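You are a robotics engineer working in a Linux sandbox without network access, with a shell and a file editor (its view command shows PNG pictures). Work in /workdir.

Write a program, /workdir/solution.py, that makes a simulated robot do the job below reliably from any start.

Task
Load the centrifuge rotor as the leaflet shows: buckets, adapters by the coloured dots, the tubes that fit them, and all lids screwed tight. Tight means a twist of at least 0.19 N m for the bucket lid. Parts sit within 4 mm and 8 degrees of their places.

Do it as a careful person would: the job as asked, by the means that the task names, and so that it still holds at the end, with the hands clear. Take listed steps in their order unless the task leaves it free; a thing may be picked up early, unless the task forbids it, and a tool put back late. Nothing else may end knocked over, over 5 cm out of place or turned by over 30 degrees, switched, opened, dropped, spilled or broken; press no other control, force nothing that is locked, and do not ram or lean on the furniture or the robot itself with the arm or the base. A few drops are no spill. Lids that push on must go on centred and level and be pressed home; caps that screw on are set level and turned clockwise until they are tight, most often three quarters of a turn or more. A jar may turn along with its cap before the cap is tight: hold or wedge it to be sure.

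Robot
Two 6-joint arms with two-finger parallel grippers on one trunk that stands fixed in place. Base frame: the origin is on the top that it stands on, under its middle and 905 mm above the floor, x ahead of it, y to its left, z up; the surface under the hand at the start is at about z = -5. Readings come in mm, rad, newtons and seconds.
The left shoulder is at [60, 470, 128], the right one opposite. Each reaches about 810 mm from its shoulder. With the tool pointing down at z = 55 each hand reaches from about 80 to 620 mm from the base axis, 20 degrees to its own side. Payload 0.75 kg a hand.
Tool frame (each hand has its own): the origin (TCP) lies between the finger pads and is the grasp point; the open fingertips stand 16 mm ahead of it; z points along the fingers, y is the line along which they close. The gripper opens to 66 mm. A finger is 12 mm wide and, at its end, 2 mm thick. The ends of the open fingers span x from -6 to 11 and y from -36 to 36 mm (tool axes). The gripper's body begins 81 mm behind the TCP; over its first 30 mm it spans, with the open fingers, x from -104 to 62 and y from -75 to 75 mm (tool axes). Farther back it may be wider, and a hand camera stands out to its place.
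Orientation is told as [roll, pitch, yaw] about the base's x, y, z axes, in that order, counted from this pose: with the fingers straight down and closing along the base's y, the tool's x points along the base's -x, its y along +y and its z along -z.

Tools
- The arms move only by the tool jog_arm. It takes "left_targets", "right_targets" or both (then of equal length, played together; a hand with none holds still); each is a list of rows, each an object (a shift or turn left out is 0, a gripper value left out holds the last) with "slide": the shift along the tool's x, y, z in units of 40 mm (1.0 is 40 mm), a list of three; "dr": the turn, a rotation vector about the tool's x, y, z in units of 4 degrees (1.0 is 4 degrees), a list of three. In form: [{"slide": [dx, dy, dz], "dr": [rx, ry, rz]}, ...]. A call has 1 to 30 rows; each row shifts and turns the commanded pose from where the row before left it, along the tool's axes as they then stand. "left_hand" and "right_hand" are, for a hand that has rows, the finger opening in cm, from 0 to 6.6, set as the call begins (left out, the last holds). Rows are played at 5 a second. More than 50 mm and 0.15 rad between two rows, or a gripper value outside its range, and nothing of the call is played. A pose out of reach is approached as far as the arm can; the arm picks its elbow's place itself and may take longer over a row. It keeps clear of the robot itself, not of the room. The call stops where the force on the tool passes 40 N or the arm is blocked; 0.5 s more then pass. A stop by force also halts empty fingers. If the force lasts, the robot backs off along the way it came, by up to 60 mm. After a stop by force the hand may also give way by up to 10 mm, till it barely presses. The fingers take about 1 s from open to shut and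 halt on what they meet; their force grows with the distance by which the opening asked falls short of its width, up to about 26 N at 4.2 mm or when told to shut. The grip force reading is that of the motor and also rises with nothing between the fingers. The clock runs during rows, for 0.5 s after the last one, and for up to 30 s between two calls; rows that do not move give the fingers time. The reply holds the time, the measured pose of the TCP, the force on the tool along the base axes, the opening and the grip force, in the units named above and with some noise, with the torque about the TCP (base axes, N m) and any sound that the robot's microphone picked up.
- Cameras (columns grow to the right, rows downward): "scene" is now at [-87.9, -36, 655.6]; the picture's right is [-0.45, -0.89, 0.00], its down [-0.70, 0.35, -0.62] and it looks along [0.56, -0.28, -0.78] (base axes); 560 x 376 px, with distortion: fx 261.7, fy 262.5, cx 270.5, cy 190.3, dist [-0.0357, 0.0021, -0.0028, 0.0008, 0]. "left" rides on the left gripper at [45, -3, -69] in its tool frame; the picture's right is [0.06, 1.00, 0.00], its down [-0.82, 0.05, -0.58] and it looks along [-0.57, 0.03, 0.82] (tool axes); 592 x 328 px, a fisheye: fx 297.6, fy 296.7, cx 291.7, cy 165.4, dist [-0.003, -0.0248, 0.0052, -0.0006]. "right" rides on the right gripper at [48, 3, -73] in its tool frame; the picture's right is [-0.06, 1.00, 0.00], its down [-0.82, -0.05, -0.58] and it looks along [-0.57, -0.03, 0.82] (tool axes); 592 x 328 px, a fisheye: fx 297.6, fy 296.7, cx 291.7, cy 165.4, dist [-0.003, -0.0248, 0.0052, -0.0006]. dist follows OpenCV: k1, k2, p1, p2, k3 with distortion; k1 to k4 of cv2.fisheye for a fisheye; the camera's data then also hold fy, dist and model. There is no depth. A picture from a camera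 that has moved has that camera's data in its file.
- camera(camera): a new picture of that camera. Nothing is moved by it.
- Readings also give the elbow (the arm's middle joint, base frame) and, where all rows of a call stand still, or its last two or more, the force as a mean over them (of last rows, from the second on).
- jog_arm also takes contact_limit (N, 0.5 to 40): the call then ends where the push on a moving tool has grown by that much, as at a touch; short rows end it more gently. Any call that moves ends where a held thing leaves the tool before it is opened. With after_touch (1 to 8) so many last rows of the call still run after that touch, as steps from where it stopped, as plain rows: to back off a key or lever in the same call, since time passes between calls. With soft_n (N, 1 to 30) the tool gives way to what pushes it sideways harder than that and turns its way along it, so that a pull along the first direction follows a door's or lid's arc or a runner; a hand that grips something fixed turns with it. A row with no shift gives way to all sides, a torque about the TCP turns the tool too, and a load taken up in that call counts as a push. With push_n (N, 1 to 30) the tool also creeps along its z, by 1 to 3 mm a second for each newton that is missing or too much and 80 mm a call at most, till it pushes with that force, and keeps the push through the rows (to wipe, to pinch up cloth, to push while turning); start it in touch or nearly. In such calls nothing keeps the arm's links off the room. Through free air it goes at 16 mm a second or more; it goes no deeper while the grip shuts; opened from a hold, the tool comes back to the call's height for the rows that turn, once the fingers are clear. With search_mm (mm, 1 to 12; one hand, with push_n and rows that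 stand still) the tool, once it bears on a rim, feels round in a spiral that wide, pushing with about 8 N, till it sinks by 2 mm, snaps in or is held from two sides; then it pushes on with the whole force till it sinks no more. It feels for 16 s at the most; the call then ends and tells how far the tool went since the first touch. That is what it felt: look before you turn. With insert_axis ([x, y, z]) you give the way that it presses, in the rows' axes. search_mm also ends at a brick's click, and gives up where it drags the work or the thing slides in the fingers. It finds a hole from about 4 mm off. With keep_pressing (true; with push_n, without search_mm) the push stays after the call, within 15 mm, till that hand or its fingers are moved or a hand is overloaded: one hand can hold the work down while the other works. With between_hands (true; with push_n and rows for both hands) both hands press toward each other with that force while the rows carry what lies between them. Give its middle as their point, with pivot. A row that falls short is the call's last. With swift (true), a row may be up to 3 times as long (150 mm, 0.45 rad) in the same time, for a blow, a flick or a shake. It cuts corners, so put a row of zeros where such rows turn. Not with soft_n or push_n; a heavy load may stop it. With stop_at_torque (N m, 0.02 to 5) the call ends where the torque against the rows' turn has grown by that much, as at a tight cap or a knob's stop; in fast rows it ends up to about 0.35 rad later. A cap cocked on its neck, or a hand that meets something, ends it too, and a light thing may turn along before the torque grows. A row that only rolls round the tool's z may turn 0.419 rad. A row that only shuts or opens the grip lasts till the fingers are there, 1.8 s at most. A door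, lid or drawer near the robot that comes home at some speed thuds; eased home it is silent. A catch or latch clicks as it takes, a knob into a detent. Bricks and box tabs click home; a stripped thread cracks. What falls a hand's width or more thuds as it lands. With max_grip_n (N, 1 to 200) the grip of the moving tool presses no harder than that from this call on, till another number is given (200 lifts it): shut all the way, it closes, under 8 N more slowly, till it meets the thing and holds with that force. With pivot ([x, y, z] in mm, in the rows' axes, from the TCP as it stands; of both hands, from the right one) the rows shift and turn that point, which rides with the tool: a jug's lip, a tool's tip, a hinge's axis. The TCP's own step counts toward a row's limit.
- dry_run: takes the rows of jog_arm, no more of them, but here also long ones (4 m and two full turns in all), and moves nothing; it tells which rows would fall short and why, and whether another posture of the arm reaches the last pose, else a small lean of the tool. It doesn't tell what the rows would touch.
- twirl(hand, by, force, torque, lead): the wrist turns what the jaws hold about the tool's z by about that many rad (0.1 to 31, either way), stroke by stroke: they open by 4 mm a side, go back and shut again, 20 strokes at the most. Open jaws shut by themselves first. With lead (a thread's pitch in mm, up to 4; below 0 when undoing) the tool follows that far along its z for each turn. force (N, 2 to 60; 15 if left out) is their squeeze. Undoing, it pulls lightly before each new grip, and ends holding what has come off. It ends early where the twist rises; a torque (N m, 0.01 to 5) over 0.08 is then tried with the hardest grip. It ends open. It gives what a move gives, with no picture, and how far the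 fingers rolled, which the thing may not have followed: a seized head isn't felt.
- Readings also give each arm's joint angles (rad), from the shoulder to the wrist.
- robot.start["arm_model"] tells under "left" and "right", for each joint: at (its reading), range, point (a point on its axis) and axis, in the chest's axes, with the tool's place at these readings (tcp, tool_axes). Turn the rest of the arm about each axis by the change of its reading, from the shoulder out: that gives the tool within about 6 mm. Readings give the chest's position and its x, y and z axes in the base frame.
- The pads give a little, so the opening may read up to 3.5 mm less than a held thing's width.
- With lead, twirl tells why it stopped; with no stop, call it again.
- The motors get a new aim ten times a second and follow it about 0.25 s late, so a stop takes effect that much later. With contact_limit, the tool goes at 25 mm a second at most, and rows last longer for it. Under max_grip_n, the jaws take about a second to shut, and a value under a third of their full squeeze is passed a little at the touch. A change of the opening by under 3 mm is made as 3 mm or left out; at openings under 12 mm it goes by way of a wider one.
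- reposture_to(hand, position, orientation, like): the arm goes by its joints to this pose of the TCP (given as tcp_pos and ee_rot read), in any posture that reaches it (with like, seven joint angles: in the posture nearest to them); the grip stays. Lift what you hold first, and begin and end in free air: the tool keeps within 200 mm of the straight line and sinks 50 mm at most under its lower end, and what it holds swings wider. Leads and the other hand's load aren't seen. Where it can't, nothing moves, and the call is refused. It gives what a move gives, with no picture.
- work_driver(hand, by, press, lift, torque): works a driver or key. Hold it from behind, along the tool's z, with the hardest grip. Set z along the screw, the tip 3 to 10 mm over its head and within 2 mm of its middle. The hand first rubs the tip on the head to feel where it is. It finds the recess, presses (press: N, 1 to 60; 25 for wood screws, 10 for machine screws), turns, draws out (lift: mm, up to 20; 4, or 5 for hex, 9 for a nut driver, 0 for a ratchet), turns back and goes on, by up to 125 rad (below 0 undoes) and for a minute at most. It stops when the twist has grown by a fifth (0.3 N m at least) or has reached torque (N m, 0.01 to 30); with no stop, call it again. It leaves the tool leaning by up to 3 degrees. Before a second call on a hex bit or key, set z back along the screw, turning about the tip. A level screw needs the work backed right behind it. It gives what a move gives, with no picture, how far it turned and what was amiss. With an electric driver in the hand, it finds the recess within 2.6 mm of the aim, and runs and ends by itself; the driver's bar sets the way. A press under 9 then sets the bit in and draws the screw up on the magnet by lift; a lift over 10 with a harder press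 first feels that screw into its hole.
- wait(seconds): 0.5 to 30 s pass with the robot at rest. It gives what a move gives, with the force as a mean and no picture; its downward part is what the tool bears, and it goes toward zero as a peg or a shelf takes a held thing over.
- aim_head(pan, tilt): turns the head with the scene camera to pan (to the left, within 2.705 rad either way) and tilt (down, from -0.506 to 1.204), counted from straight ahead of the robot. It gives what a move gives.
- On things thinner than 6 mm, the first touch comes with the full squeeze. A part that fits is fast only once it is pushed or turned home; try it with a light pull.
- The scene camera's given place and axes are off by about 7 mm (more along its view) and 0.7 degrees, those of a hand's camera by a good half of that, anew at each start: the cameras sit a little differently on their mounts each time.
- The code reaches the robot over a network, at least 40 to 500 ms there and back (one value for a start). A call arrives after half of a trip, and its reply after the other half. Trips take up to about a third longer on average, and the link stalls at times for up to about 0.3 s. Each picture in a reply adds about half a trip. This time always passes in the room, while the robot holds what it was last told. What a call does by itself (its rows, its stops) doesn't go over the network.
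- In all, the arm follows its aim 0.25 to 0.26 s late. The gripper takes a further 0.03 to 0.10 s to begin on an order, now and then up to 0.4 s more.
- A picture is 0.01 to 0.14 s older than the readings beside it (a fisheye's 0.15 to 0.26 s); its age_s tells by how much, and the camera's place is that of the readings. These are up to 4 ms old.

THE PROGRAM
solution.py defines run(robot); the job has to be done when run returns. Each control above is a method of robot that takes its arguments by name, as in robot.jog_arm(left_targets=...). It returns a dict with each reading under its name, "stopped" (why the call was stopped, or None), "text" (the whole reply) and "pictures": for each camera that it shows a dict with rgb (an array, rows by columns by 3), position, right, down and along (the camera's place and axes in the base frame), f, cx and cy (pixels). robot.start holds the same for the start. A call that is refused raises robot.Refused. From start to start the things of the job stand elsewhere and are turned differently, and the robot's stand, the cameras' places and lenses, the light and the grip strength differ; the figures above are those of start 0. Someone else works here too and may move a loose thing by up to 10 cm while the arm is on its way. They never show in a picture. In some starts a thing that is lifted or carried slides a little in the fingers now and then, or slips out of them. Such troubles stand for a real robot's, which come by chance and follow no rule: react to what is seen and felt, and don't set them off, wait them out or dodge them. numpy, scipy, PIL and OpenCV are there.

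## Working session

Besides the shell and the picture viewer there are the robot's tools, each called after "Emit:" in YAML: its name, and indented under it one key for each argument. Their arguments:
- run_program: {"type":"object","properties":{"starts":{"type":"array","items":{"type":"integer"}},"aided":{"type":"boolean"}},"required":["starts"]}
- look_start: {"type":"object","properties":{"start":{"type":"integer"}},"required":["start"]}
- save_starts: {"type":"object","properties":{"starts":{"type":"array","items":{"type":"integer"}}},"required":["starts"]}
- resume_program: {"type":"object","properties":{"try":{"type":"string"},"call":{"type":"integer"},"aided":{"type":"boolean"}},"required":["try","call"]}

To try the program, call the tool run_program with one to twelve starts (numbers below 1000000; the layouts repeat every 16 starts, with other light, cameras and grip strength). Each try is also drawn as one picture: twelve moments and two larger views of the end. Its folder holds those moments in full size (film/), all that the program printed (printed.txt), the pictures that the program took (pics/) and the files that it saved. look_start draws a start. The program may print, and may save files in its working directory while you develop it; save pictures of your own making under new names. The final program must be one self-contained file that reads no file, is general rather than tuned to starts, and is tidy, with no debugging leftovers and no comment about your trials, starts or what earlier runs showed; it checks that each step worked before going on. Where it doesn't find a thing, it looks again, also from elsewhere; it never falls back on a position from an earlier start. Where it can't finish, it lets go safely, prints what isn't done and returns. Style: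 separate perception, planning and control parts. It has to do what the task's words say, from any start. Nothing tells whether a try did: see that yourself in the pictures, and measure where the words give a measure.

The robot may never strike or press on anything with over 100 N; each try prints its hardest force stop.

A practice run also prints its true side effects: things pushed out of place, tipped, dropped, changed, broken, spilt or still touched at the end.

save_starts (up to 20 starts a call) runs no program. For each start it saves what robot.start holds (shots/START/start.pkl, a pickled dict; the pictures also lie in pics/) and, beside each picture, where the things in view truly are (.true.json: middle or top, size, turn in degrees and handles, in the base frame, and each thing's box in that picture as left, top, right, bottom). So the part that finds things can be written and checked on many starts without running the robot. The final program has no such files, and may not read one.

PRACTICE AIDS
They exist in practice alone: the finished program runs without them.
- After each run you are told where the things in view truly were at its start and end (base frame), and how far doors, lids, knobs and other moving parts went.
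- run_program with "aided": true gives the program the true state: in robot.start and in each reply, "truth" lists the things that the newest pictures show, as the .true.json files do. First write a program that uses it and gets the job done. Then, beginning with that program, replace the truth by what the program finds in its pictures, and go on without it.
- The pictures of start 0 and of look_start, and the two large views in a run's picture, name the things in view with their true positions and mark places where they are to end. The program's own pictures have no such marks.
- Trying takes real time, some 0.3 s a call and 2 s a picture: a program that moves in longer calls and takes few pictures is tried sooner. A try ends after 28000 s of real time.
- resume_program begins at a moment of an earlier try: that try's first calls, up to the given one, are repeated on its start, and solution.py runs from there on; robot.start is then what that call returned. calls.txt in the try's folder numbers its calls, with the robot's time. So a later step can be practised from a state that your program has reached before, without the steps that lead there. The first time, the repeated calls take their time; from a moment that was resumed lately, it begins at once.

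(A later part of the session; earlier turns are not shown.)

Emit:
run_program:
  starts: [1000,1002,1003,1004,1005,1006,1007,1008,1009,1010,1011,1012]

```text
start 1000: the program ran to its end; ended at 1437 s after 655 calls; force stops 0; side effects: none; picture: runs/033_start1000/film.png
truly, at the start (base frame, mm): rotor bucket middle [312.0, 104.0, 39.0], turned 2.0 degrees; tube adapter middle [267.0, -234.0, 45.0], turned -88.0 degrees; wide culture tube middle [241.0, -405.0, 61.0], turned -88.0 degrees; rotor bucket middle [308.0, 203.0, 39.0], turned 2.0 degrees; tube adapter middle [357.0, -230.0, 45.0], turned -88.0 degrees; slim culture tube middle [303.0, -402.0, 61.0], turned -88.0 degrees; rotor bucket middle [402.0, 107.0, 39.0], turned 2.0 degrees; tube adapter middle [360.0, -310.0, 45.0], turned -88.0 degrees; wide culture tube middle [427.0, -397.0, 61.0], turned -88.0 degrees; rotor bucket middle [398.0, 207.0, 39.0], turned 2.0 degrees; tube adapter middle [270.0, -314.0, 45.0], turned -88.0 degrees; slim culture tube middle [365.0, -400.0, 61.0], turned -88.0 degrees; bucket lid middle [222.0, 100.0, 31.0], turned -88.0 degrees; bucket lid middle [218.0, 195.0, 31.0], turned -88.0 degrees; bucket lid middle [259.0, 291.0, 31.0], turned -88.0 degrees; bucket lid middle [349.0, 295.0, 31.0], turned -88.0 degrees
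truly, at the end (base frame, mm): rotor bucket middle [366.0, -16.0, 51.0], turned 47.0 degrees; tube adapter middle [371.0, -111.0, 61.0], turned -86.0 degrees; wide culture tube middle [270.0, -19.0, 79.0], turned -38.0 degrees; rotor bucket middle [274.0, -116.0, 51.0], turned -133.0 degrees; tube adapter middle [366.0, -16.0, 61.0], turned -73.0 degrees; slim culture tube middle [366.0, -15.0, 79.0], turned -43.0 degrees; rotor bucket middle [371.0, -111.0, 51.0], turned -43.0 degrees; tube adapter middle [270.0, -19.0, 61.0], turned -55.0 degrees; wide culture tube middle [372.0, -111.0, 79.0], turned -98.0 degrees; rotor bucket middle [270.0, -20.0, 51.0], turned -43.0 degrees; tube adapter middle [274.0, -115.0, 61.0], turned -56.0 degrees; slim culture tube middle [273.0, -116.0, 79.0], turned -45.0 degrees; bucket lid middle [366.0, -16.0, 112.0], turned 131.0 degrees; bucket lid middle [274.0, -116.0, 112.0], turned -48.0 degrees; bucket lid middle [371.0, -111.0, 112.0], turned -78.0 degrees; bucket lid middle [270.0, -20.0, 112.0], turned 87.0 degrees
The rotor is loaded and all four lids are tight.

start 1002: the program ran to its end; ended at 1333 s after 545 calls; force stops 0; side effects: none; picture: runs/033_start1002/film.png
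truly, at the start (base frame, mm): rotor bucket middle [295.0, 200.0, 40.0], turned -9.0 degrees; tube adapter middle [183.0, -122.0, 46.0], turned -99.0 degrees; wide culture tube middle [124.0, -284.0, 63.0], turned -99.0 degrees; rotor bucket middle [311.0, 298.0, 40.0], turned -9.0 degrees; tube adapter middle [272.0, -136.0, 46.0], turned -99.0 degrees; slim culture tube middle [185.0, -294.0, 63.0], turned -99.0 degrees; rotor bucket middle [384.0, 185.0, 40.0], turned -9.0 degrees; tube adapter middle [260.0, -215.0, 46.0], turned -99.0 degrees; wide culture tube middle [308.0, -314.0, 63.0], turned -99.0 degrees; rotor bucket middle [400.0, 284.0, 40.0], turned -9.0 degrees; tube adapter middle [171.0, -201.0, 46.0], turned -99.0 degrees; slim culture tube middle [246.0, -304.0, 63.0], turned -99.0 degrees; bucket lid middle [207.0, 214.0, 32.0], turned -99.0 degrees; bucket lid middle [221.0, 308.0, 32.0], turned -99.0 degrees; bucket lid middle [281.0, 394.0, 32.0], turned -99.0 degrees; bucket lid middle [370.0, 380.0, 32.0], turned -99.0 degrees
truly, at the end (base frame, mm): rotor bucket middle [310.0, -24.0, 52.0], turned -55.0 degrees; tube adapter middle [229.0, 85.0, 62.0], turned -96.0 degrees; wide culture tube middle [229.0, 86.0, 81.0], turned -96.0 degrees; rotor bucket middle [215.0, -10.0, 52.0], turned 35.0 degrees; tube adapter middle [325.0, 71.0, 62.0], turned -138.0 degrees; slim culture tube middle [216.0, -10.0, 81.0], turned -109.0 degrees; rotor bucket middle [230.0, 86.0, 52.0], turned 125.0 degrees; tube adapter middle [310.0, -24.0, 62.0], turned -77.0 degrees; wide culture tube middle [310.0, -24.0, 81.0], turned -79.0 degrees; rotor bucket middle [324.0, 71.0, 52.0], turned 35.0 degrees; tube adapter middle [215.0, -10.0, 62.0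], turned -112.0 degrees; slim culture tube middle [325.0, 71.0, 81.0], turned -80.0 degrees; bucket lid middle [310.0, -24.0, 113.0], turned 108.0 degrees; bucket lid middle [215.0, -10.0, 113.0], turned 137.0 degrees; bucket lid middle [230.0, 86.0, 114.0], turned 127.0 degrees; bucket lid middle [324.0, 71.0, 113.0], turned 139.0 degrees
The rotor is loaded and all four lids are tight.

start 1003: the program ran to its end; ended at 1116 s after 558 calls; force stops 0; side effects: none; picture: runs/033_start1003/film.png
truly, at the start (base frame, mm): rotor bucket middle [322.0, -113.0, 36.0], turned 0.0 degrees; tube adapter middle [261.0, -448.0, 42.0], turned -90.0 degrees; wide culture tube middle [228.0, -618.0, 58.0], turned -90.0 degrees; rotor bucket middle [322.0, -13.0, 36.0], turned 0.0 degrees; tube adapter middle [351.0, -448.0, 42.0], turned -90.0 degrees; slim culture tube middle [290.0, -618.0, 58.0], turned -90.0 degrees; rotor bucket middle [412.0, -113.0, 36.0], turned 0.0 degrees; tube adapter middle [351.0, -528.0, 42.0], turned -90.0 degrees; wide culture tube middle [414.0, -618.0, 58.0], turned -90.0 degrees; rotor bucket middle [412.0, -13.0, 36.0], turned 0.0 degrees; tube adapter middle [261.0, -528.0, 42.0], turned -90.0 degrees; slim culture tube middle [352.0, -618.0, 58.0], turned -90.0 degrees; bucket lid middle [232.0, -113.0, 28.0], turned -90.0 degrees; bucket lid middle [232.0, -18.0, 28.0], turned -90.0 degrees; bucket lid middle [278.0, 77.0, 28.0], turned -90.0 degrees; bucket lid middle [368.0, 77.0, 28.0], turned -90.0 degrees
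truly, at the end (base frame, mm): rotor bucket middle [274.0, -330.0, 48.0], turned 44.0 degrees; tube adapter middle [276.0, -233.0, 58.0], turned -61.0 degrees; wide culture tube middle [371.0, -330.0, 76.0], turned -17.0 degrees; rotor bucket middle [371.0, -234.0, 48.0], turned 44.0 degrees; tube adapter middle [274.0, -329.0, 58.0], turned -66.0 degrees; slim culture tube middle [371.0, -233.0, 76.0], turned -16.0 degrees; rotor bucket middle [372.0, -329.0, 48.0], turned -46.0 degrees; tube adapter middle [372.0, -329.0, 58.0], turned -47.0 degrees; wide culture tube middle [277.0, -233.0, 76.0], turned 0.0 degrees; rotor bucket middle [276.0, -233.0, 48.0], turned -46.0 degrees; tube adapter middle [371.0, -234.0, 58.0], turned -31.0 degrees; slim culture tube middle [274.0, -329.0, 76.0], turned -9.0 degrees; bucket lid middle [372.0, -329.0, 109.0], turned 139.0 degrees; bucket lid middle [371.0, -234.0, 109.0], turned 144.0 degrees; bucket lid middle [274.0, -330.0, 109.0], turned 143.0 degrees; bucket lid middle [276.0, -233.0, 109.0], turned 121.0 degrees
The rotor is loaded and all four lids are tight.

start 1004: the program ran to its end; ended at 1035 s after 522 calls; force stops 0; side effects: none; picture: runs/033_start1004/film.png
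truly, at the start (base frame, mm): rotor bucket middle [302.0, -71.0, 35.0], turned 11.0 degrees; tube adapter middle [304.0, -412.0, 41.0], turned -79.0 degrees; wide culture tube middle [302.0, -585.0, 58.0], turned -79.0 degrees; rotor bucket middle [283.0, 27.0, 35.0], turned 11.0 degrees; tube adapter middle [392.0, -395.0, 41.0], turned -79.0 degrees; slim culture tube middle [363.0, -574.0, 58.0], turned -79.0 degrees; rotor bucket middle [390.0, -55.0, 35.0], turned 11.0 degrees; tube adapter middle [407.0, -474.0, 41.0], turned -79.0 degrees; wide culture tube middle [485.0, -551.0, 58.0], turned -79.0 degrees; rotor bucket middle [372.0, 43.0, 35.0], turned 11.0 degrees; tube adapter middle [318.0, -490.0, 41.0], turned -79.0 degrees; slim culture tube middle [424.0, -562.0, 58.0], turned -79.0 degrees; bucket lid middle [213.0, -88.0, 27.0], turned -79.0 degrees; bucket lid middle [196.0, 6.0, 27.0], turned -79.0 degrees; bucket lid middle [223.0, 107.0, 27.0], turned -79.0 degrees; bucket lid middle [311.0, 124.0, 27.0], turned -79.0 degrees
truly, at the end (base frame, mm): rotor bucket middle [295.0, -294.0, 47.0], turned 54.0 degrees; tube adapter middle [278.0, -198.0, 57.0], turned -39.0 degrees; wide culture tube middle [390.0, -277.0, 76.0], turned -25.0 degrees; rotor bucket middle [372.0, -182.0, 47.0], turned 55.0 degrees; tube adapter middle [372.0, -181.0, 57.0], turned -54.0 degrees; slim culture tube middle [296.0, -294.0, 76.0], turned -26.0 degrees; rotor bucket middle [278.0, -198.0, 47.0], turned -35.0 degrees; tube adapter middle [390.0, -276.0, 57.0], turned -55.0 degrees; wide culture tube middle [278.0, -198.0, 76.0], turned 22.0 degrees; rotor bucket middle [389.0, -276.0, 47.0], turned -35.0 degrees; tube adapter middle [296.0, -294.0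, 57.0], turned -39.0 degrees; slim culture tube middle [372.0, -182.0, 76.0], turned -23.0 degrees; bucket lid middle [295.0, -294.0, 108.0], turned 174.0 degrees; bucket lid middle [278.0, -198.0, 108.0], turned -178.0 degrees; bucket lid middle [372.0, -182.0, 108.0], turned 163.0 degrees; bucket lid middle [389.0, -276.0, 108.0], turned 135.0 degrees
The rotor is loaded and all four lids are tight.

start 1005: the program ran to its end; ended at 964 s after 510 calls; force stops 0; side effects: none; picture: runs/033_start1005/film.png
truly, at the start (base frame, mm): rotor bucket middle [274.0, -157.0, 37.0], turned 8.0 degrees; tube adapter middle [264.0, -498.0, 43.0], turned -82.0 degrees; wide culture tube middle [256.0, -671.0, 59.0], turned -82.0 degrees; rotor bucket middle [260.0, -59.0, 37.0], turned 8.0 degrees; tube adapter middle [353.0, -485.0, 43.0], turned -82.0 degrees; slim culture tube middle [317.0, -662.0, 59.0], turned -82.0 degrees; rotor bucket middle [363.0, -144.0, 37.0], turned 8.0 degrees; tube adapter middle [364.0, -564.0, 43.0], turned -82.0 degrees; wide culture tube middle [440.0, -643.0, 59.0], turned -82.0 degrees; rotor bucket middle [349.0, -45.0, 37.0], turned 8.0 degrees; tube adapter middle [275.0, -577.0, 43.0], turned -82.0 degrees; slim culture tube middle [379.0, -653.0, 59.0], turned -82.0 degrees; bucket lid middle [185.0, -171.0, 29.0], turned -82.0 degrees; bucket lid middle [171.0, -77.0, 29.0], turned -82.0 degrees; bucket lid middle [202.0, 24.0, 29.0], turned -82.0 degrees; bucket lid middle [291.0, 37.0, 29.0], turned -82.0 degrees
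truly, at the end (base frame, mm): rotor bucket middle [261.0, -379.0, 49.0], turned 53.0 degrees; tube adapter middle [356.0, -364.0, 59.0], turned -44.0 degrees; wide culture tube middle [246.0, -284.0, 77.0], turned 1.0 degrees; rotor bucket middle [246.0, -283.0, 49.0], turned -38.0 degrees; tube adapter middle [261.0, -380.0, 59.0], turned -59.0 degrees; slim culture tube middle [261.0, -380.0, 77.0], turned -31.0 degrees; rotor bucket middle [356.0, -364.0, 49.0], turned -38.0 degrees; tube adapter middle [246.0, -283.0, 59.0], turned -29.0 degrees; wide culture tube middle [355.0, -364.0, 77.0], turned -26.0 degrees; rotor bucket middle [342.0, -271.0, 49.0], turned 52.0 degrees; tube adapter middle [343.0, -270.0, 59.0], turned -14.0 degrees; slim culture tube middle [342.0, -271.0, 77.0], turned -23.0 degrees; bucket lid middle [261.0, -379.0, 110.0], turned 157.0 degrees; bucket lid middle [342.0, -271.0, 110.0], turned 145.0 degrees; bucket lid middle [246.0, -283.0, 110.0], turned 176.0 degrees; bucket lid middle [356.0, -364.0, 110.0], turned 139.0 degrees
The rotor is loaded and all four lids are tight.

start 1006: the program ran to its end; ended at 1219 s after 608 calls; force stops 0; side effects: none; picture: runs/033_start1006/film.png
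truly, at the start (base frame, mm): rotor bucket middle [302.0, -75.0, 35.0], turned 3.0 degrees; tube adapter middle [258.0, -412.0, 41.0], turned -87.0 degrees; wide culture tube middle [234.0, -584.0, 58.0], turned -87.0 degrees; rotor bucket middle [297.0, 25.0, 35.0], turned 3.0 degrees; tube adapter middle [348.0, -408.0, 41.0], turned -87.0 degrees; slim culture tube middle [296.0, -581.0, 58.0], turned -87.0 degrees; rotor bucket middle [392.0, -70.0, 35.0], turned 3.0 degrees; tube adapter middle [352.0, -488.0, 41.0], turned -87.0 degrees; wide culture tube middle [420.0, -574.0, 58.0], turned -87.0 degrees; rotor bucket middle [387.0, 30.0, 35.0], turned 3.0 degrees; tube adapter middle [262.0, -492.0, 41.0], turned -87.0 degrees; slim culture tube middle [358.0, -577.0, 58.0], turned -87.0 degrees; bucket lid middle [212.0, -79.0, 27.0], turned -87.0 degrees; bucket lid middle [207.0, 16.0, 27.0], turned -87.0 degrees; bucket lid middle [247.0, 113.0, 27.0], turned -87.0 degrees; bucket lid middle [337.0, 117.0, 27.0], turned -87.0 degrees
truly, at the end (base frame, mm): rotor bucket middle [266.0, -295.0, 47.0], turned 47.0 degrees; tube adapter middle [262.0, -197.0, 57.0], turned -56.0 degrees; wide culture tube middle [263.0, -196.0, 76.0], turned -13.0 degrees; rotor bucket middle [262.0, -196.0, 47.0], turned -43.0 degrees; tube adapter middle [267.0, -294.0, 57.0], turned -72.0 degrees; slim culture tube middle [267.0, -294.0, 76.0], turned -26.0 degrees; rotor bucket middle [356.0, -192.0, 47.0], turned 47.0 degrees; tube adapter middle [363.0, -287.0, 57.0], turned -54.0 degrees; wide culture tube middle [363.0, -288.0, 76.0], turned -11.0 degrees; rotor bucket middle [363.0, -288.0, 47.0], turned -43.0 degrees; tube adapter middle [357.0, -192.0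, 57.0], turned -40.0 degrees; slim culture tube middle [357.0, -192.0, 76.0], turned -26.0 degrees; bucket lid middle [356.0, -192.0, 108.0], turned 147.0 degrees; bucket lid middle [363.0, -288.0, 108.0], turned 152.0 degrees; bucket lid middle [266.0, -295.0, 108.0], turned 133.0 degrees; bucket lid middle [262.0, -196.0, 108.0], turned 135.0 degrees
The rotor is loaded and all four lids are tight.

start 1007: the program ran to its end; ended at 1219 s after 566 calls; force stops 0; side effects: none; picture: runs/033_start1007/film.png
truly, at the start (base frame, mm): rotor bucket middle [309.0, -65.0, 41.0], turned 10.0 degrees; tube adapter middle [310.0, -405.0, 47.0], turned -80.0 degrees; wide culture tube middle [307.0, -578.0, 64.0], turned -80.0 degrees; rotor bucket middle [291.0, 34.0, 41.0], turned 10.0 degrees; tube adapter middle [398.0, -389.0, 47.0], turned -80.0 degrees; slim culture tube middle [368.0, -567.0, 64.0], turned -80.0 degrees; rotor bucket middle [398.0, -49.0, 41.0], turned 10.0 degrees; tube adapter middle [412.0, -468.0, 47.0], turned -80.0 degrees; wide culture tube middle [490.0, -545.0, 64.0], turned -80.0 degrees; rotor bucket middle [380.0, 50.0, 41.0], turned 10.0 degrees; tube adapter middle [324.0, -484.0, 47.0], turned -80.0 degrees; slim culture tube middle [429.0, -556.0, 64.0], turned -80.0 degrees; bucket lid middle [221.0, -81.0, 33.0], turned -80.0 degrees; bucket lid middle [204.0, 13.0, 33.0], turned -80.0 degrees; bucket lid middle [231.0, 114.0, 33.0], turned -80.0 degrees; bucket lid middle [320.0, 130.0, 33.0], turned -80.0 degrees
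truly, at the end (base frame, mm): rotor bucket middle [301.0, -287.0, 53.0], turned 54.0 degrees; tube adapter middle [285.0, -191.0, 63.0], turned -40.0 degrees; wide culture tube middle [396.0, -271.0, 82.0], turned -28.0 degrees; rotor bucket middle [379.0, -176.0, 53.0], turned 54.0 degrees; tube adapter middle [302.0, -287.0, 63.0], turned -57.0 degrees; slim culture tube middle [303.0, -287.0, 82.0], turned -27.0 degrees; rotor bucket middle [285.0, -191.0, 53.0], turned -36.0 degrees; tube adapter middle [396.0, -270.0, 63.0], turned -57.0 degrees; wide culture tube middle [284.0, -190.0, 82.0], turned 22.0 degrees; rotor bucket middle [396.0, -270.0, 53.0], turned -36.0 degrees; tube adapter middle [380.0, -175.0, 63.0], turned -41.0 degrees; slim culture tube middle [380.0, -175.0, 82.0], turned -25.0 degrees; bucket lid middle [301.0, -287.0, 114.0], turned 154.0 degrees; bucket lid middle [285.0, -191.0, 114.0], turned 163.0 degrees; bucket lid middle [396.0, -270.0, 114.0], turned 131.0 degrees; bucket lid middle [379.0, -176.0, 114.0], turned 145.0 degrees
The rotor is loaded and all four lids are tight.

start 1008: the program ran to its end; ended at 1158 s after 561 calls; force stops 0; side effects: none; picture: runs/033_start1008/film.png
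truly, at the start (base frame, mm): rotor bucket middle [300.0, -81.0, 37.0], turned 5.0 degrees; tube adapter middle [268.0, -420.0, 43.0], turned -85.0 degrees; wide culture tube middle [249.0, -592.0, 60.0], turned -85.0 degrees; rotor bucket middle [292.0, 19.0, 37.0], turned 5.0 degrees; tube adapter middle [358.0, -412.0, 43.0], turned -85.0 degrees; slim culture tube middle [311.0, -587.0, 60.0], turned -85.0 degrees; rotor bucket middle [390.0, -74.0, 37.0], turned 5.0 degrees; tube adapter middle [364.0, -492.0, 43.0], turned -85.0 degrees; wide culture tube middle [434.0, -577.0, 60.0], turned -85.0 degrees; rotor bucket middle [382.0, 26.0, 37.0], turned 5.0 degrees; tube adapter middle [274.0, -499.0, 43.0], turned -85.0 degrees; slim culture tube middle [372.0, -582.0, 60.0], turned -85.0 degrees; bucket lid middle [211.0, -88.0, 29.0], turned -85.0 degrees; bucket lid middle [203.0, 7.0, 29.0], turned -85.0 degrees; bucket lid middle [240.0, 105.0, 29.0], turned -85.0 degrees; bucket lid middle [330.0, 112.0, 29.0], turned -85.0 degrees
truly, at the end (base frame, mm): rotor bucket middle [271.0, -301.0, 49.0], turned 49.0 degrees; tube adapter middle [368.0, -293.0, 59.0], turned -69.0 degrees; wide culture tube middle [367.0, -293.0, 78.0], turned -19.0 degrees; rotor bucket middle [360.0, -198.0, 49.0], turned 50.0 degrees; tube adapter middle [360.0, -198.0, 59.0], turned -66.0 degrees; slim culture tube middle [272.0, -302.0, 78.0], turned -23.0 degrees; rotor bucket middle [368.0, -292.0, 49.0], turned -41.0 degrees; tube adapter middle [264.0, -204.0, 59.0], turned -36.0 degrees; wide culture tube middle [264.0, -204.0, 78.0], turned 9.0 degrees; rotor bucket middle [264.0, -204.0, 49.0], turned -41.0 degrees; tube adapter middle [272.0, -301.0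, 59.0], turned -51.0 degrees; slim culture tube middle [360.0, -199.0, 78.0], turned -36.0 degrees; bucket lid middle [360.0, -198.0, 110.0], turned 151.0 degrees; bucket lid middle [368.0, -292.0, 110.0], turned 130.0 degrees; bucket lid middle [264.0, -204.0, 110.0], turned 147.0 degrees; bucket lid middle [271.0, -301.0, 110.0], turned 134.0 degrees
The rotor is loaded and all four lids are tight.

start 1009: the program ran to its end; ended at 1404 s after 656 calls; force stops 0; side effects: none; picture: runs/033_start1009/film.png
truly, at the start (base frame, mm): rotor bucket middle [293.0, -26.0, 40.0], turned 8.0 degrees; tube adapter middle [282.0, -367.0, 46.0], turned -82.0 degrees; wide culture tube middle [273.0, -539.0, 62.0], turned -82.0 degrees; rotor bucket middle [279.0, 73.0, 40.0], turned 8.0 degrees; tube adapter middle [371.0, -354.0, 46.0], turned -82.0 degrees; slim culture tube middle [335.0, -531.0, 62.0], turned -82.0 degrees; rotor bucket middle [382.0, -14.0, 40.0], turned 8.0 degrees; tube adapter middle [382.0, -433.0, 46.0], turned -82.0 degrees; wide culture tube middle [458.0, -513.0, 62.0], turned -82.0 degrees; rotor bucket middle [368.0, 85.0, 40.0], turned 8.0 degrees; tube adapter middle [293.0, -446.0, 46.0], turned -82.0 degrees; slim culture tube middle [396.0, -522.0, 62.0], turned -82.0 degrees; bucket lid middle [204.0, -39.0, 32.0], turned -82.0 degrees; bucket lid middle [191.0, 55.0, 32.0], turned -82.0 degrees; bucket lid middle [222.0, 155.0, 32.0], turned -82.0 degrees; bucket lid middle [311.0, 168.0, 32.0], turned -82.0 degrees
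truly, at the end (base frame, mm): rotor bucket middle [278.0, -248.0, 52.0], turned 52.0 degrees; tube adapter middle [263.0, -153.0, 62.0], turned -54.0 degrees; wide culture tube middle [264.0, -152.0, 80.0], turned -20.0 degrees; rotor bucket middle [264.0, -153.0, 52.0], turned -38.0 degrees; tube adapter middle [277.0, -248.0, 62.0], turned -63.0 degrees; slim culture tube middle [278.0, -248.0, 80.0], turned -32.0 degrees; rotor bucket middle [358.0, -139.0, 52.0], turned 52.0 degrees; tube adapter middle [372.0, -235.0, 62.0], turned -44.0 degrees; wide culture tube middle [372.0, -234.0, 80.0], turned -1.0 degrees; rotor bucket middle [372.0, -235.0, 52.0], turned -38.0 degrees; tube adapter middle [359.0, -139.0, 62.0], turned -27.0 degrees; slim culture tube middle [359.0, -139.0, 80.0], turned -17.0 degrees; bucket lid middle [358.0, -139.0, 113.0], turned 157.0 degrees; bucket lid middle [372.0, -235.0, 113.0], turned 163.0 degrees; bucket lid middle [278.0, -248.0, 113.0], turned 143.0 degrees; bucket lid middle [264.0, -153.0, 113.0], turned 135.0 degrees
The rotor is loaded and all four lids are tight.

start 1010: the program ran to its end; ended at 1133 s after 576 calls; force stops 0; side effects: none; picture: runs/033_start1010/film.png
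truly, at the start (base frame, mm): rotor bucket middle [330.0, -72.0, 34.0], turned 7.0 degrees; tube adapter middle [312.0, -412.0, 40.0], turned -83.0 degrees; wide culture tube middle [301.0, -585.0, 57.0], turned -83.0 degrees; rotor bucket middle [318.0, 27.0, 34.0], turned 7.0 degrees; tube adapter middle [402.0, -401.0, 40.0], turned -83.0 degrees; slim culture tube middle [362.0, -577.0, 57.0], turned -83.0 degrees; rotor bucket middle [420.0, -61.0, 34.0], turned 7.0 degrees; tube adapter middle [412.0, -480.0, 40.0], turned -83.0 degrees; wide culture tube middle [485.0, -562.0, 57.0], turned -83.0 degrees; rotor bucket middle [407.0, 38.0, 34.0], turned 7.0 degrees; tube adapter middle [322.0, -491.0, 40.0], turned -83.0 degrees; slim culture tube middle [424.0, -569.0, 57.0], turned -83.0 degrees; bucket lid middle [241.0, -83.0, 26.0], turned -83.0 degrees; bucket lid middle [229.0, 11.0, 26.0], turned -83.0 degrees; bucket lid middle [262.0, 111.0, 26.0], turned -83.0 degrees; bucket lid middle [351.0, 122.0, 26.0], turned -83.0 degrees
truly, at the end (base frame, mm): rotor bucket middle [312.0, -294.0, 46.0], turned 51.0 degrees; tube adapter middle [300.0, -196.0, 56.0], turned -47.0 degrees; wide culture tube middle [407.0, -280.0, 75.0], turned -32.0 degrees; rotor bucket middle [300.0, -197.0, 46.0], turned 141.0 degrees; tube adapter middle [395.0, -186.0, 56.0], turned -61.0 degrees; slim culture tube middle [312.0, -294.0, 75.0], turned -35.0 degrees; rotor bucket middle [407.0, -281.0, 46.0], turned -39.0 degrees; tube adapter middle [408.0, -280.0, 56.0], turned -62.0 degrees; wide culture tube middle [299.0, -197.0, 75.0], turned 13.0 degrees; rotor bucket middle [395.0, -186.0, 46.0], turned 51.0 degrees; tube adapter middle [312.0, -294.0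, 56.0], turned -45.0 degrees; slim culture tube middle [395.0, -186.0, 75.0], turned -31.0 degrees; bucket lid middle [312.0, -294.0, 107.0], turned 170.0 degrees; bucket lid middle [300.0, -197.0, 107.0], turned 172.0 degrees; bucket lid middle [407.0, -281.0, 107.0], turned 125.0 degrees; bucket lid middle [395.0, -186.0, 107.0], turned 127.0 degrees
The rotor is loaded and all four lids are tight.

start 1011: the program ran to its end; ended at 1002 s after 511 calls; force stops 0; side effects: none; picture: runs/033_start1011/film.png
truly, at the start (base frame, mm): rotor bucket middle [311.0, -169.0, 40.0], turned 7.0 degrees; tube adapter middle [294.0, -509.0, 46.0], turned -83.0 degrees; wide culture tube middle [282.0, -682.0, 62.0], turned -83.0 degrees; rotor bucket middle [298.0, -70.0, 40.0], turned 7.0 degrees; tube adapter middle [383.0, -498.0, 46.0], turned -83.0 degrees; slim culture tube middle [344.0, -674.0, 62.0], turned -83.0 degrees; rotor bucket middle [400.0, -158.0, 40.0], turned 7.0 degrees; tube adapter middle [393.0, -577.0, 46.0], turned -83.0 degrees; wide culture tube middle [467.0, -658.0, 62.0], turned -83.0 degrees; rotor bucket middle [388.0, -59.0, 40.0], turned 7.0 degrees; tube adapter middle [304.0, -588.0, 46.0], turned -83.0 degrees; slim culture tube middle [405.0, -666.0, 62.0], turned -83.0 degrees; bucket lid middle [222.0, -180.0, 32.0], turned -83.0 degrees; bucket lid middle [210.0, -86.0, 32.0], turned -83.0 degrees; bucket lid middle [242.0, 14.0, 32.0], turned -83.0 degrees; bucket lid middle [332.0, 25.0, 32.0], turned -83.0 degrees
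truly, at the end (base frame, mm): rotor bucket middle [376.0, -284.0, 52.0], turned 51.0 degrees; tube adapter middle [281.0, -294.0, 62.0], turned -31.0 degrees; wide culture tube middle [387.0, -377.0, 80.0], turned -31.0 degrees; rotor bucket middle [280.0, -294.0, 52.0], turned -38.0 degrees; tube adapter middle [293.0, -392.0, 62.0], turned -62.0 degrees; slim culture tube middle [293.0, -392.0, 80.0], turned -32.0 degrees; rotor bucket middle [388.0, -377.0, 52.0], turned -38.0 degrees; tube adapter middle [387.0, -378.0, 62.0], turned -61.0 degrees; wide culture tube middle [281.0, -294.0, 80.0], turned -1.0 degrees; rotor bucket middle [293.0, -391.0, 52.0], turned 51.0 degrees; tube adapter middle [377.0, -283.0, 62.0], turned -22.0 degrees; slim culture tube middle [376.0, -284.0, 80.0], turned 3.0 degrees; bucket lid middle [293.0, -391.0, 113.0], turned 141.0 degrees; bucket lid middle [280.0, -294.0, 113.0], turned 159.0 degrees; bucket lid middle [388.0, -377.0, 113.0], turned 139.0 degrees; bucket lid middle [376.0, -284.0, 113.0], turned 152.0 degrees
The rotor is loaded and all four lids are tight.

start 1012: the program ran to its end; ended at 1119 s after 545 calls; force stops 0; side effects: none; picture: runs/033_start1012/film.png
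truly, at the start (base frame, mm): rotor bucket middle [314.0, -111.0, 43.0], turned 11.0 degrees; tube adapter middle [322.0, -451.0, 49.0], turned -79.0 degrees; wide culture tube middle [323.0, -624.0, 65.0], turned -79.0 degrees; rotor bucket middle [294.0, -13.0, 43.0], turned 11.0 degrees; tube adapter middle [410.0, -433.0, 49.0], turned -79.0 degrees; slim culture tube middle [384.0, -612.0, 65.0], turned -79.0 degrees; rotor bucket middle [402.0, -93.0, 43.0], turned 11.0 degrees; tube adapter middle [426.0, -512.0, 49.0], turned -79.0 degrees; wide culture tube middle [506.0, -587.0, 65.0], turned -79.0 degrees; rotor bucket middle [382.0, 5.0, 43.0], turned 11.0 degrees; tube adapter middle [338.0, -530.0, 49.0], turned -79.0 degrees; slim culture tube middle [445.0, -600.0, 65.0], turned -79.0 degrees; bucket lid middle [226.0, -129.0, 35.0], turned -79.0 degrees; bucket lid middle [207.0, -36.0, 35.0], turned -79.0 degrees; bucket lid middle [232.0, 66.0, 35.0], turned -79.0 degrees; bucket lid middle [320.0, 84.0, 35.0], turned -79.0 degrees
truly, at the end (base frame, mm): rotor bucket middle [312.0, -334.0, 55.0], turned 56.0 degrees; tube adapter middle [293.0, -238.0, 65.0], turned -37.0 degrees; wide culture tube middle [293.0, -239.0, 83.0], turned -8.0 degrees; rotor bucket middle [388.0, -221.0, 55.0], turned 55.0 degrees; tube adapter middle [312.0, -333.0, 65.0], turned -51.0 degrees; slim culture tube middle [312.0, -334.0, 83.0], turned -21.0 degrees; rotor bucket middle [293.0, -238.0, 55.0], turned -34.0 degrees; tube adapter middle [406.0, -314.0, 65.0], turned -53.0 degrees; wide culture tube middle [407.0, -315.0, 83.0], turned -21.0 degrees; rotor bucket middle [406.0, -314.0, 55.0], turned -35.0 degrees; tube adapter middle [388.0,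 -220.0, 65.0], turned -23.0 degrees; slim culture tube middle [388.0, -220.0, 83.0], turned -26.0 degrees; bucket lid middle [406.0, -314.0, 116.0], turned 166.0 degrees; bucket lid middle [388.0, -221.0, 116.0], turned 163.0 degrees; bucket lid middle [312.0, -334.0, 116.0], turned 152.0 degrees; bucket lid middle [293.0, -238.0, 116.0], turned 150.0 degrees
The rotor is loaded and all four lids are tight.
```

```bash
cd /workdir && ls runs | tail -15 && for d in runs/033_*; do echo "$d $(wc -l < $d/calls.txt) $(grep -c -i 'left the tool' $d/calls.txt)"; cat $d/printed.txt | tail -5; done
```

```text
032_start237
032_start239
032_start246
033_start1000
033_start1002
033_start1003
033_start1004
033_start1005
033_start1006
033_start1007
033_start1008
033_start1009
033_start1010
033_start1011
033_start1012
runs/033_start1000 655 0
The rotor is loaded and all four lids are tight.
runs/033_start1002 545 0
The rotor is loaded and all four lids are tight.
runs/033_start1003 558 0
The rotor is loaded and all four lids are tight.
runs/033_start1004 522 0
The rotor is loaded and all four lids are tight.
runs/033_start1005 510 0
The rotor is loaded and all four lids are tight.
runs/033_start1006 608 0
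The rotor is loaded and all four lids are tight.
runs/033_start1007 566 0
The rotor is loaded and all four lids are tight.
runs/033_start1008 561 0
The rotor is loaded and all four lids are tight.
runs/033_start1009 656 0
The rotor is loaded and all four lids are tight.
runs/033_start1010 576 0
The rotor is loaded and all four lids are tight.
runs/033_start1011 511 0
The rotor is loaded and all four lids are tight.
runs/033_start1012 545 0
The rotor is loaded and all four lids are tight.
```

```bash
cd /workdir && d=$(ls -d runs/033_* | head -1); ls $d; head -20 $d/calls.txt; md5sum solution.py; wc -l solution.py
```

```text
calls.txt
film
film.png
pics
printed.txt
solution.py
1 0.1 s camera
2 0.4 s camera
3 3.6 s jog_arm
4 7.0 s jog_arm
5 11.7 s jog_arm
6 15.0 s jog_arm
7 16.2 s aim_head
8 16.4 s camera
9 30.5 s jog_arm
10 34.6 s jog_arm
11 34.8 s camera
12 39.2 s jog_arm
13 39.4 s camera
14 43.6 s jog_arm
15 43.8 s camera
16 47.5 s jog_arm
17 47.8 s camera
18 51.5 s jog_arm
19 51.8 s camera
20 56.5 s jog_arm
29dc5af8013daab1446a2808affe29fc  solution.py
2180 solution.py
```

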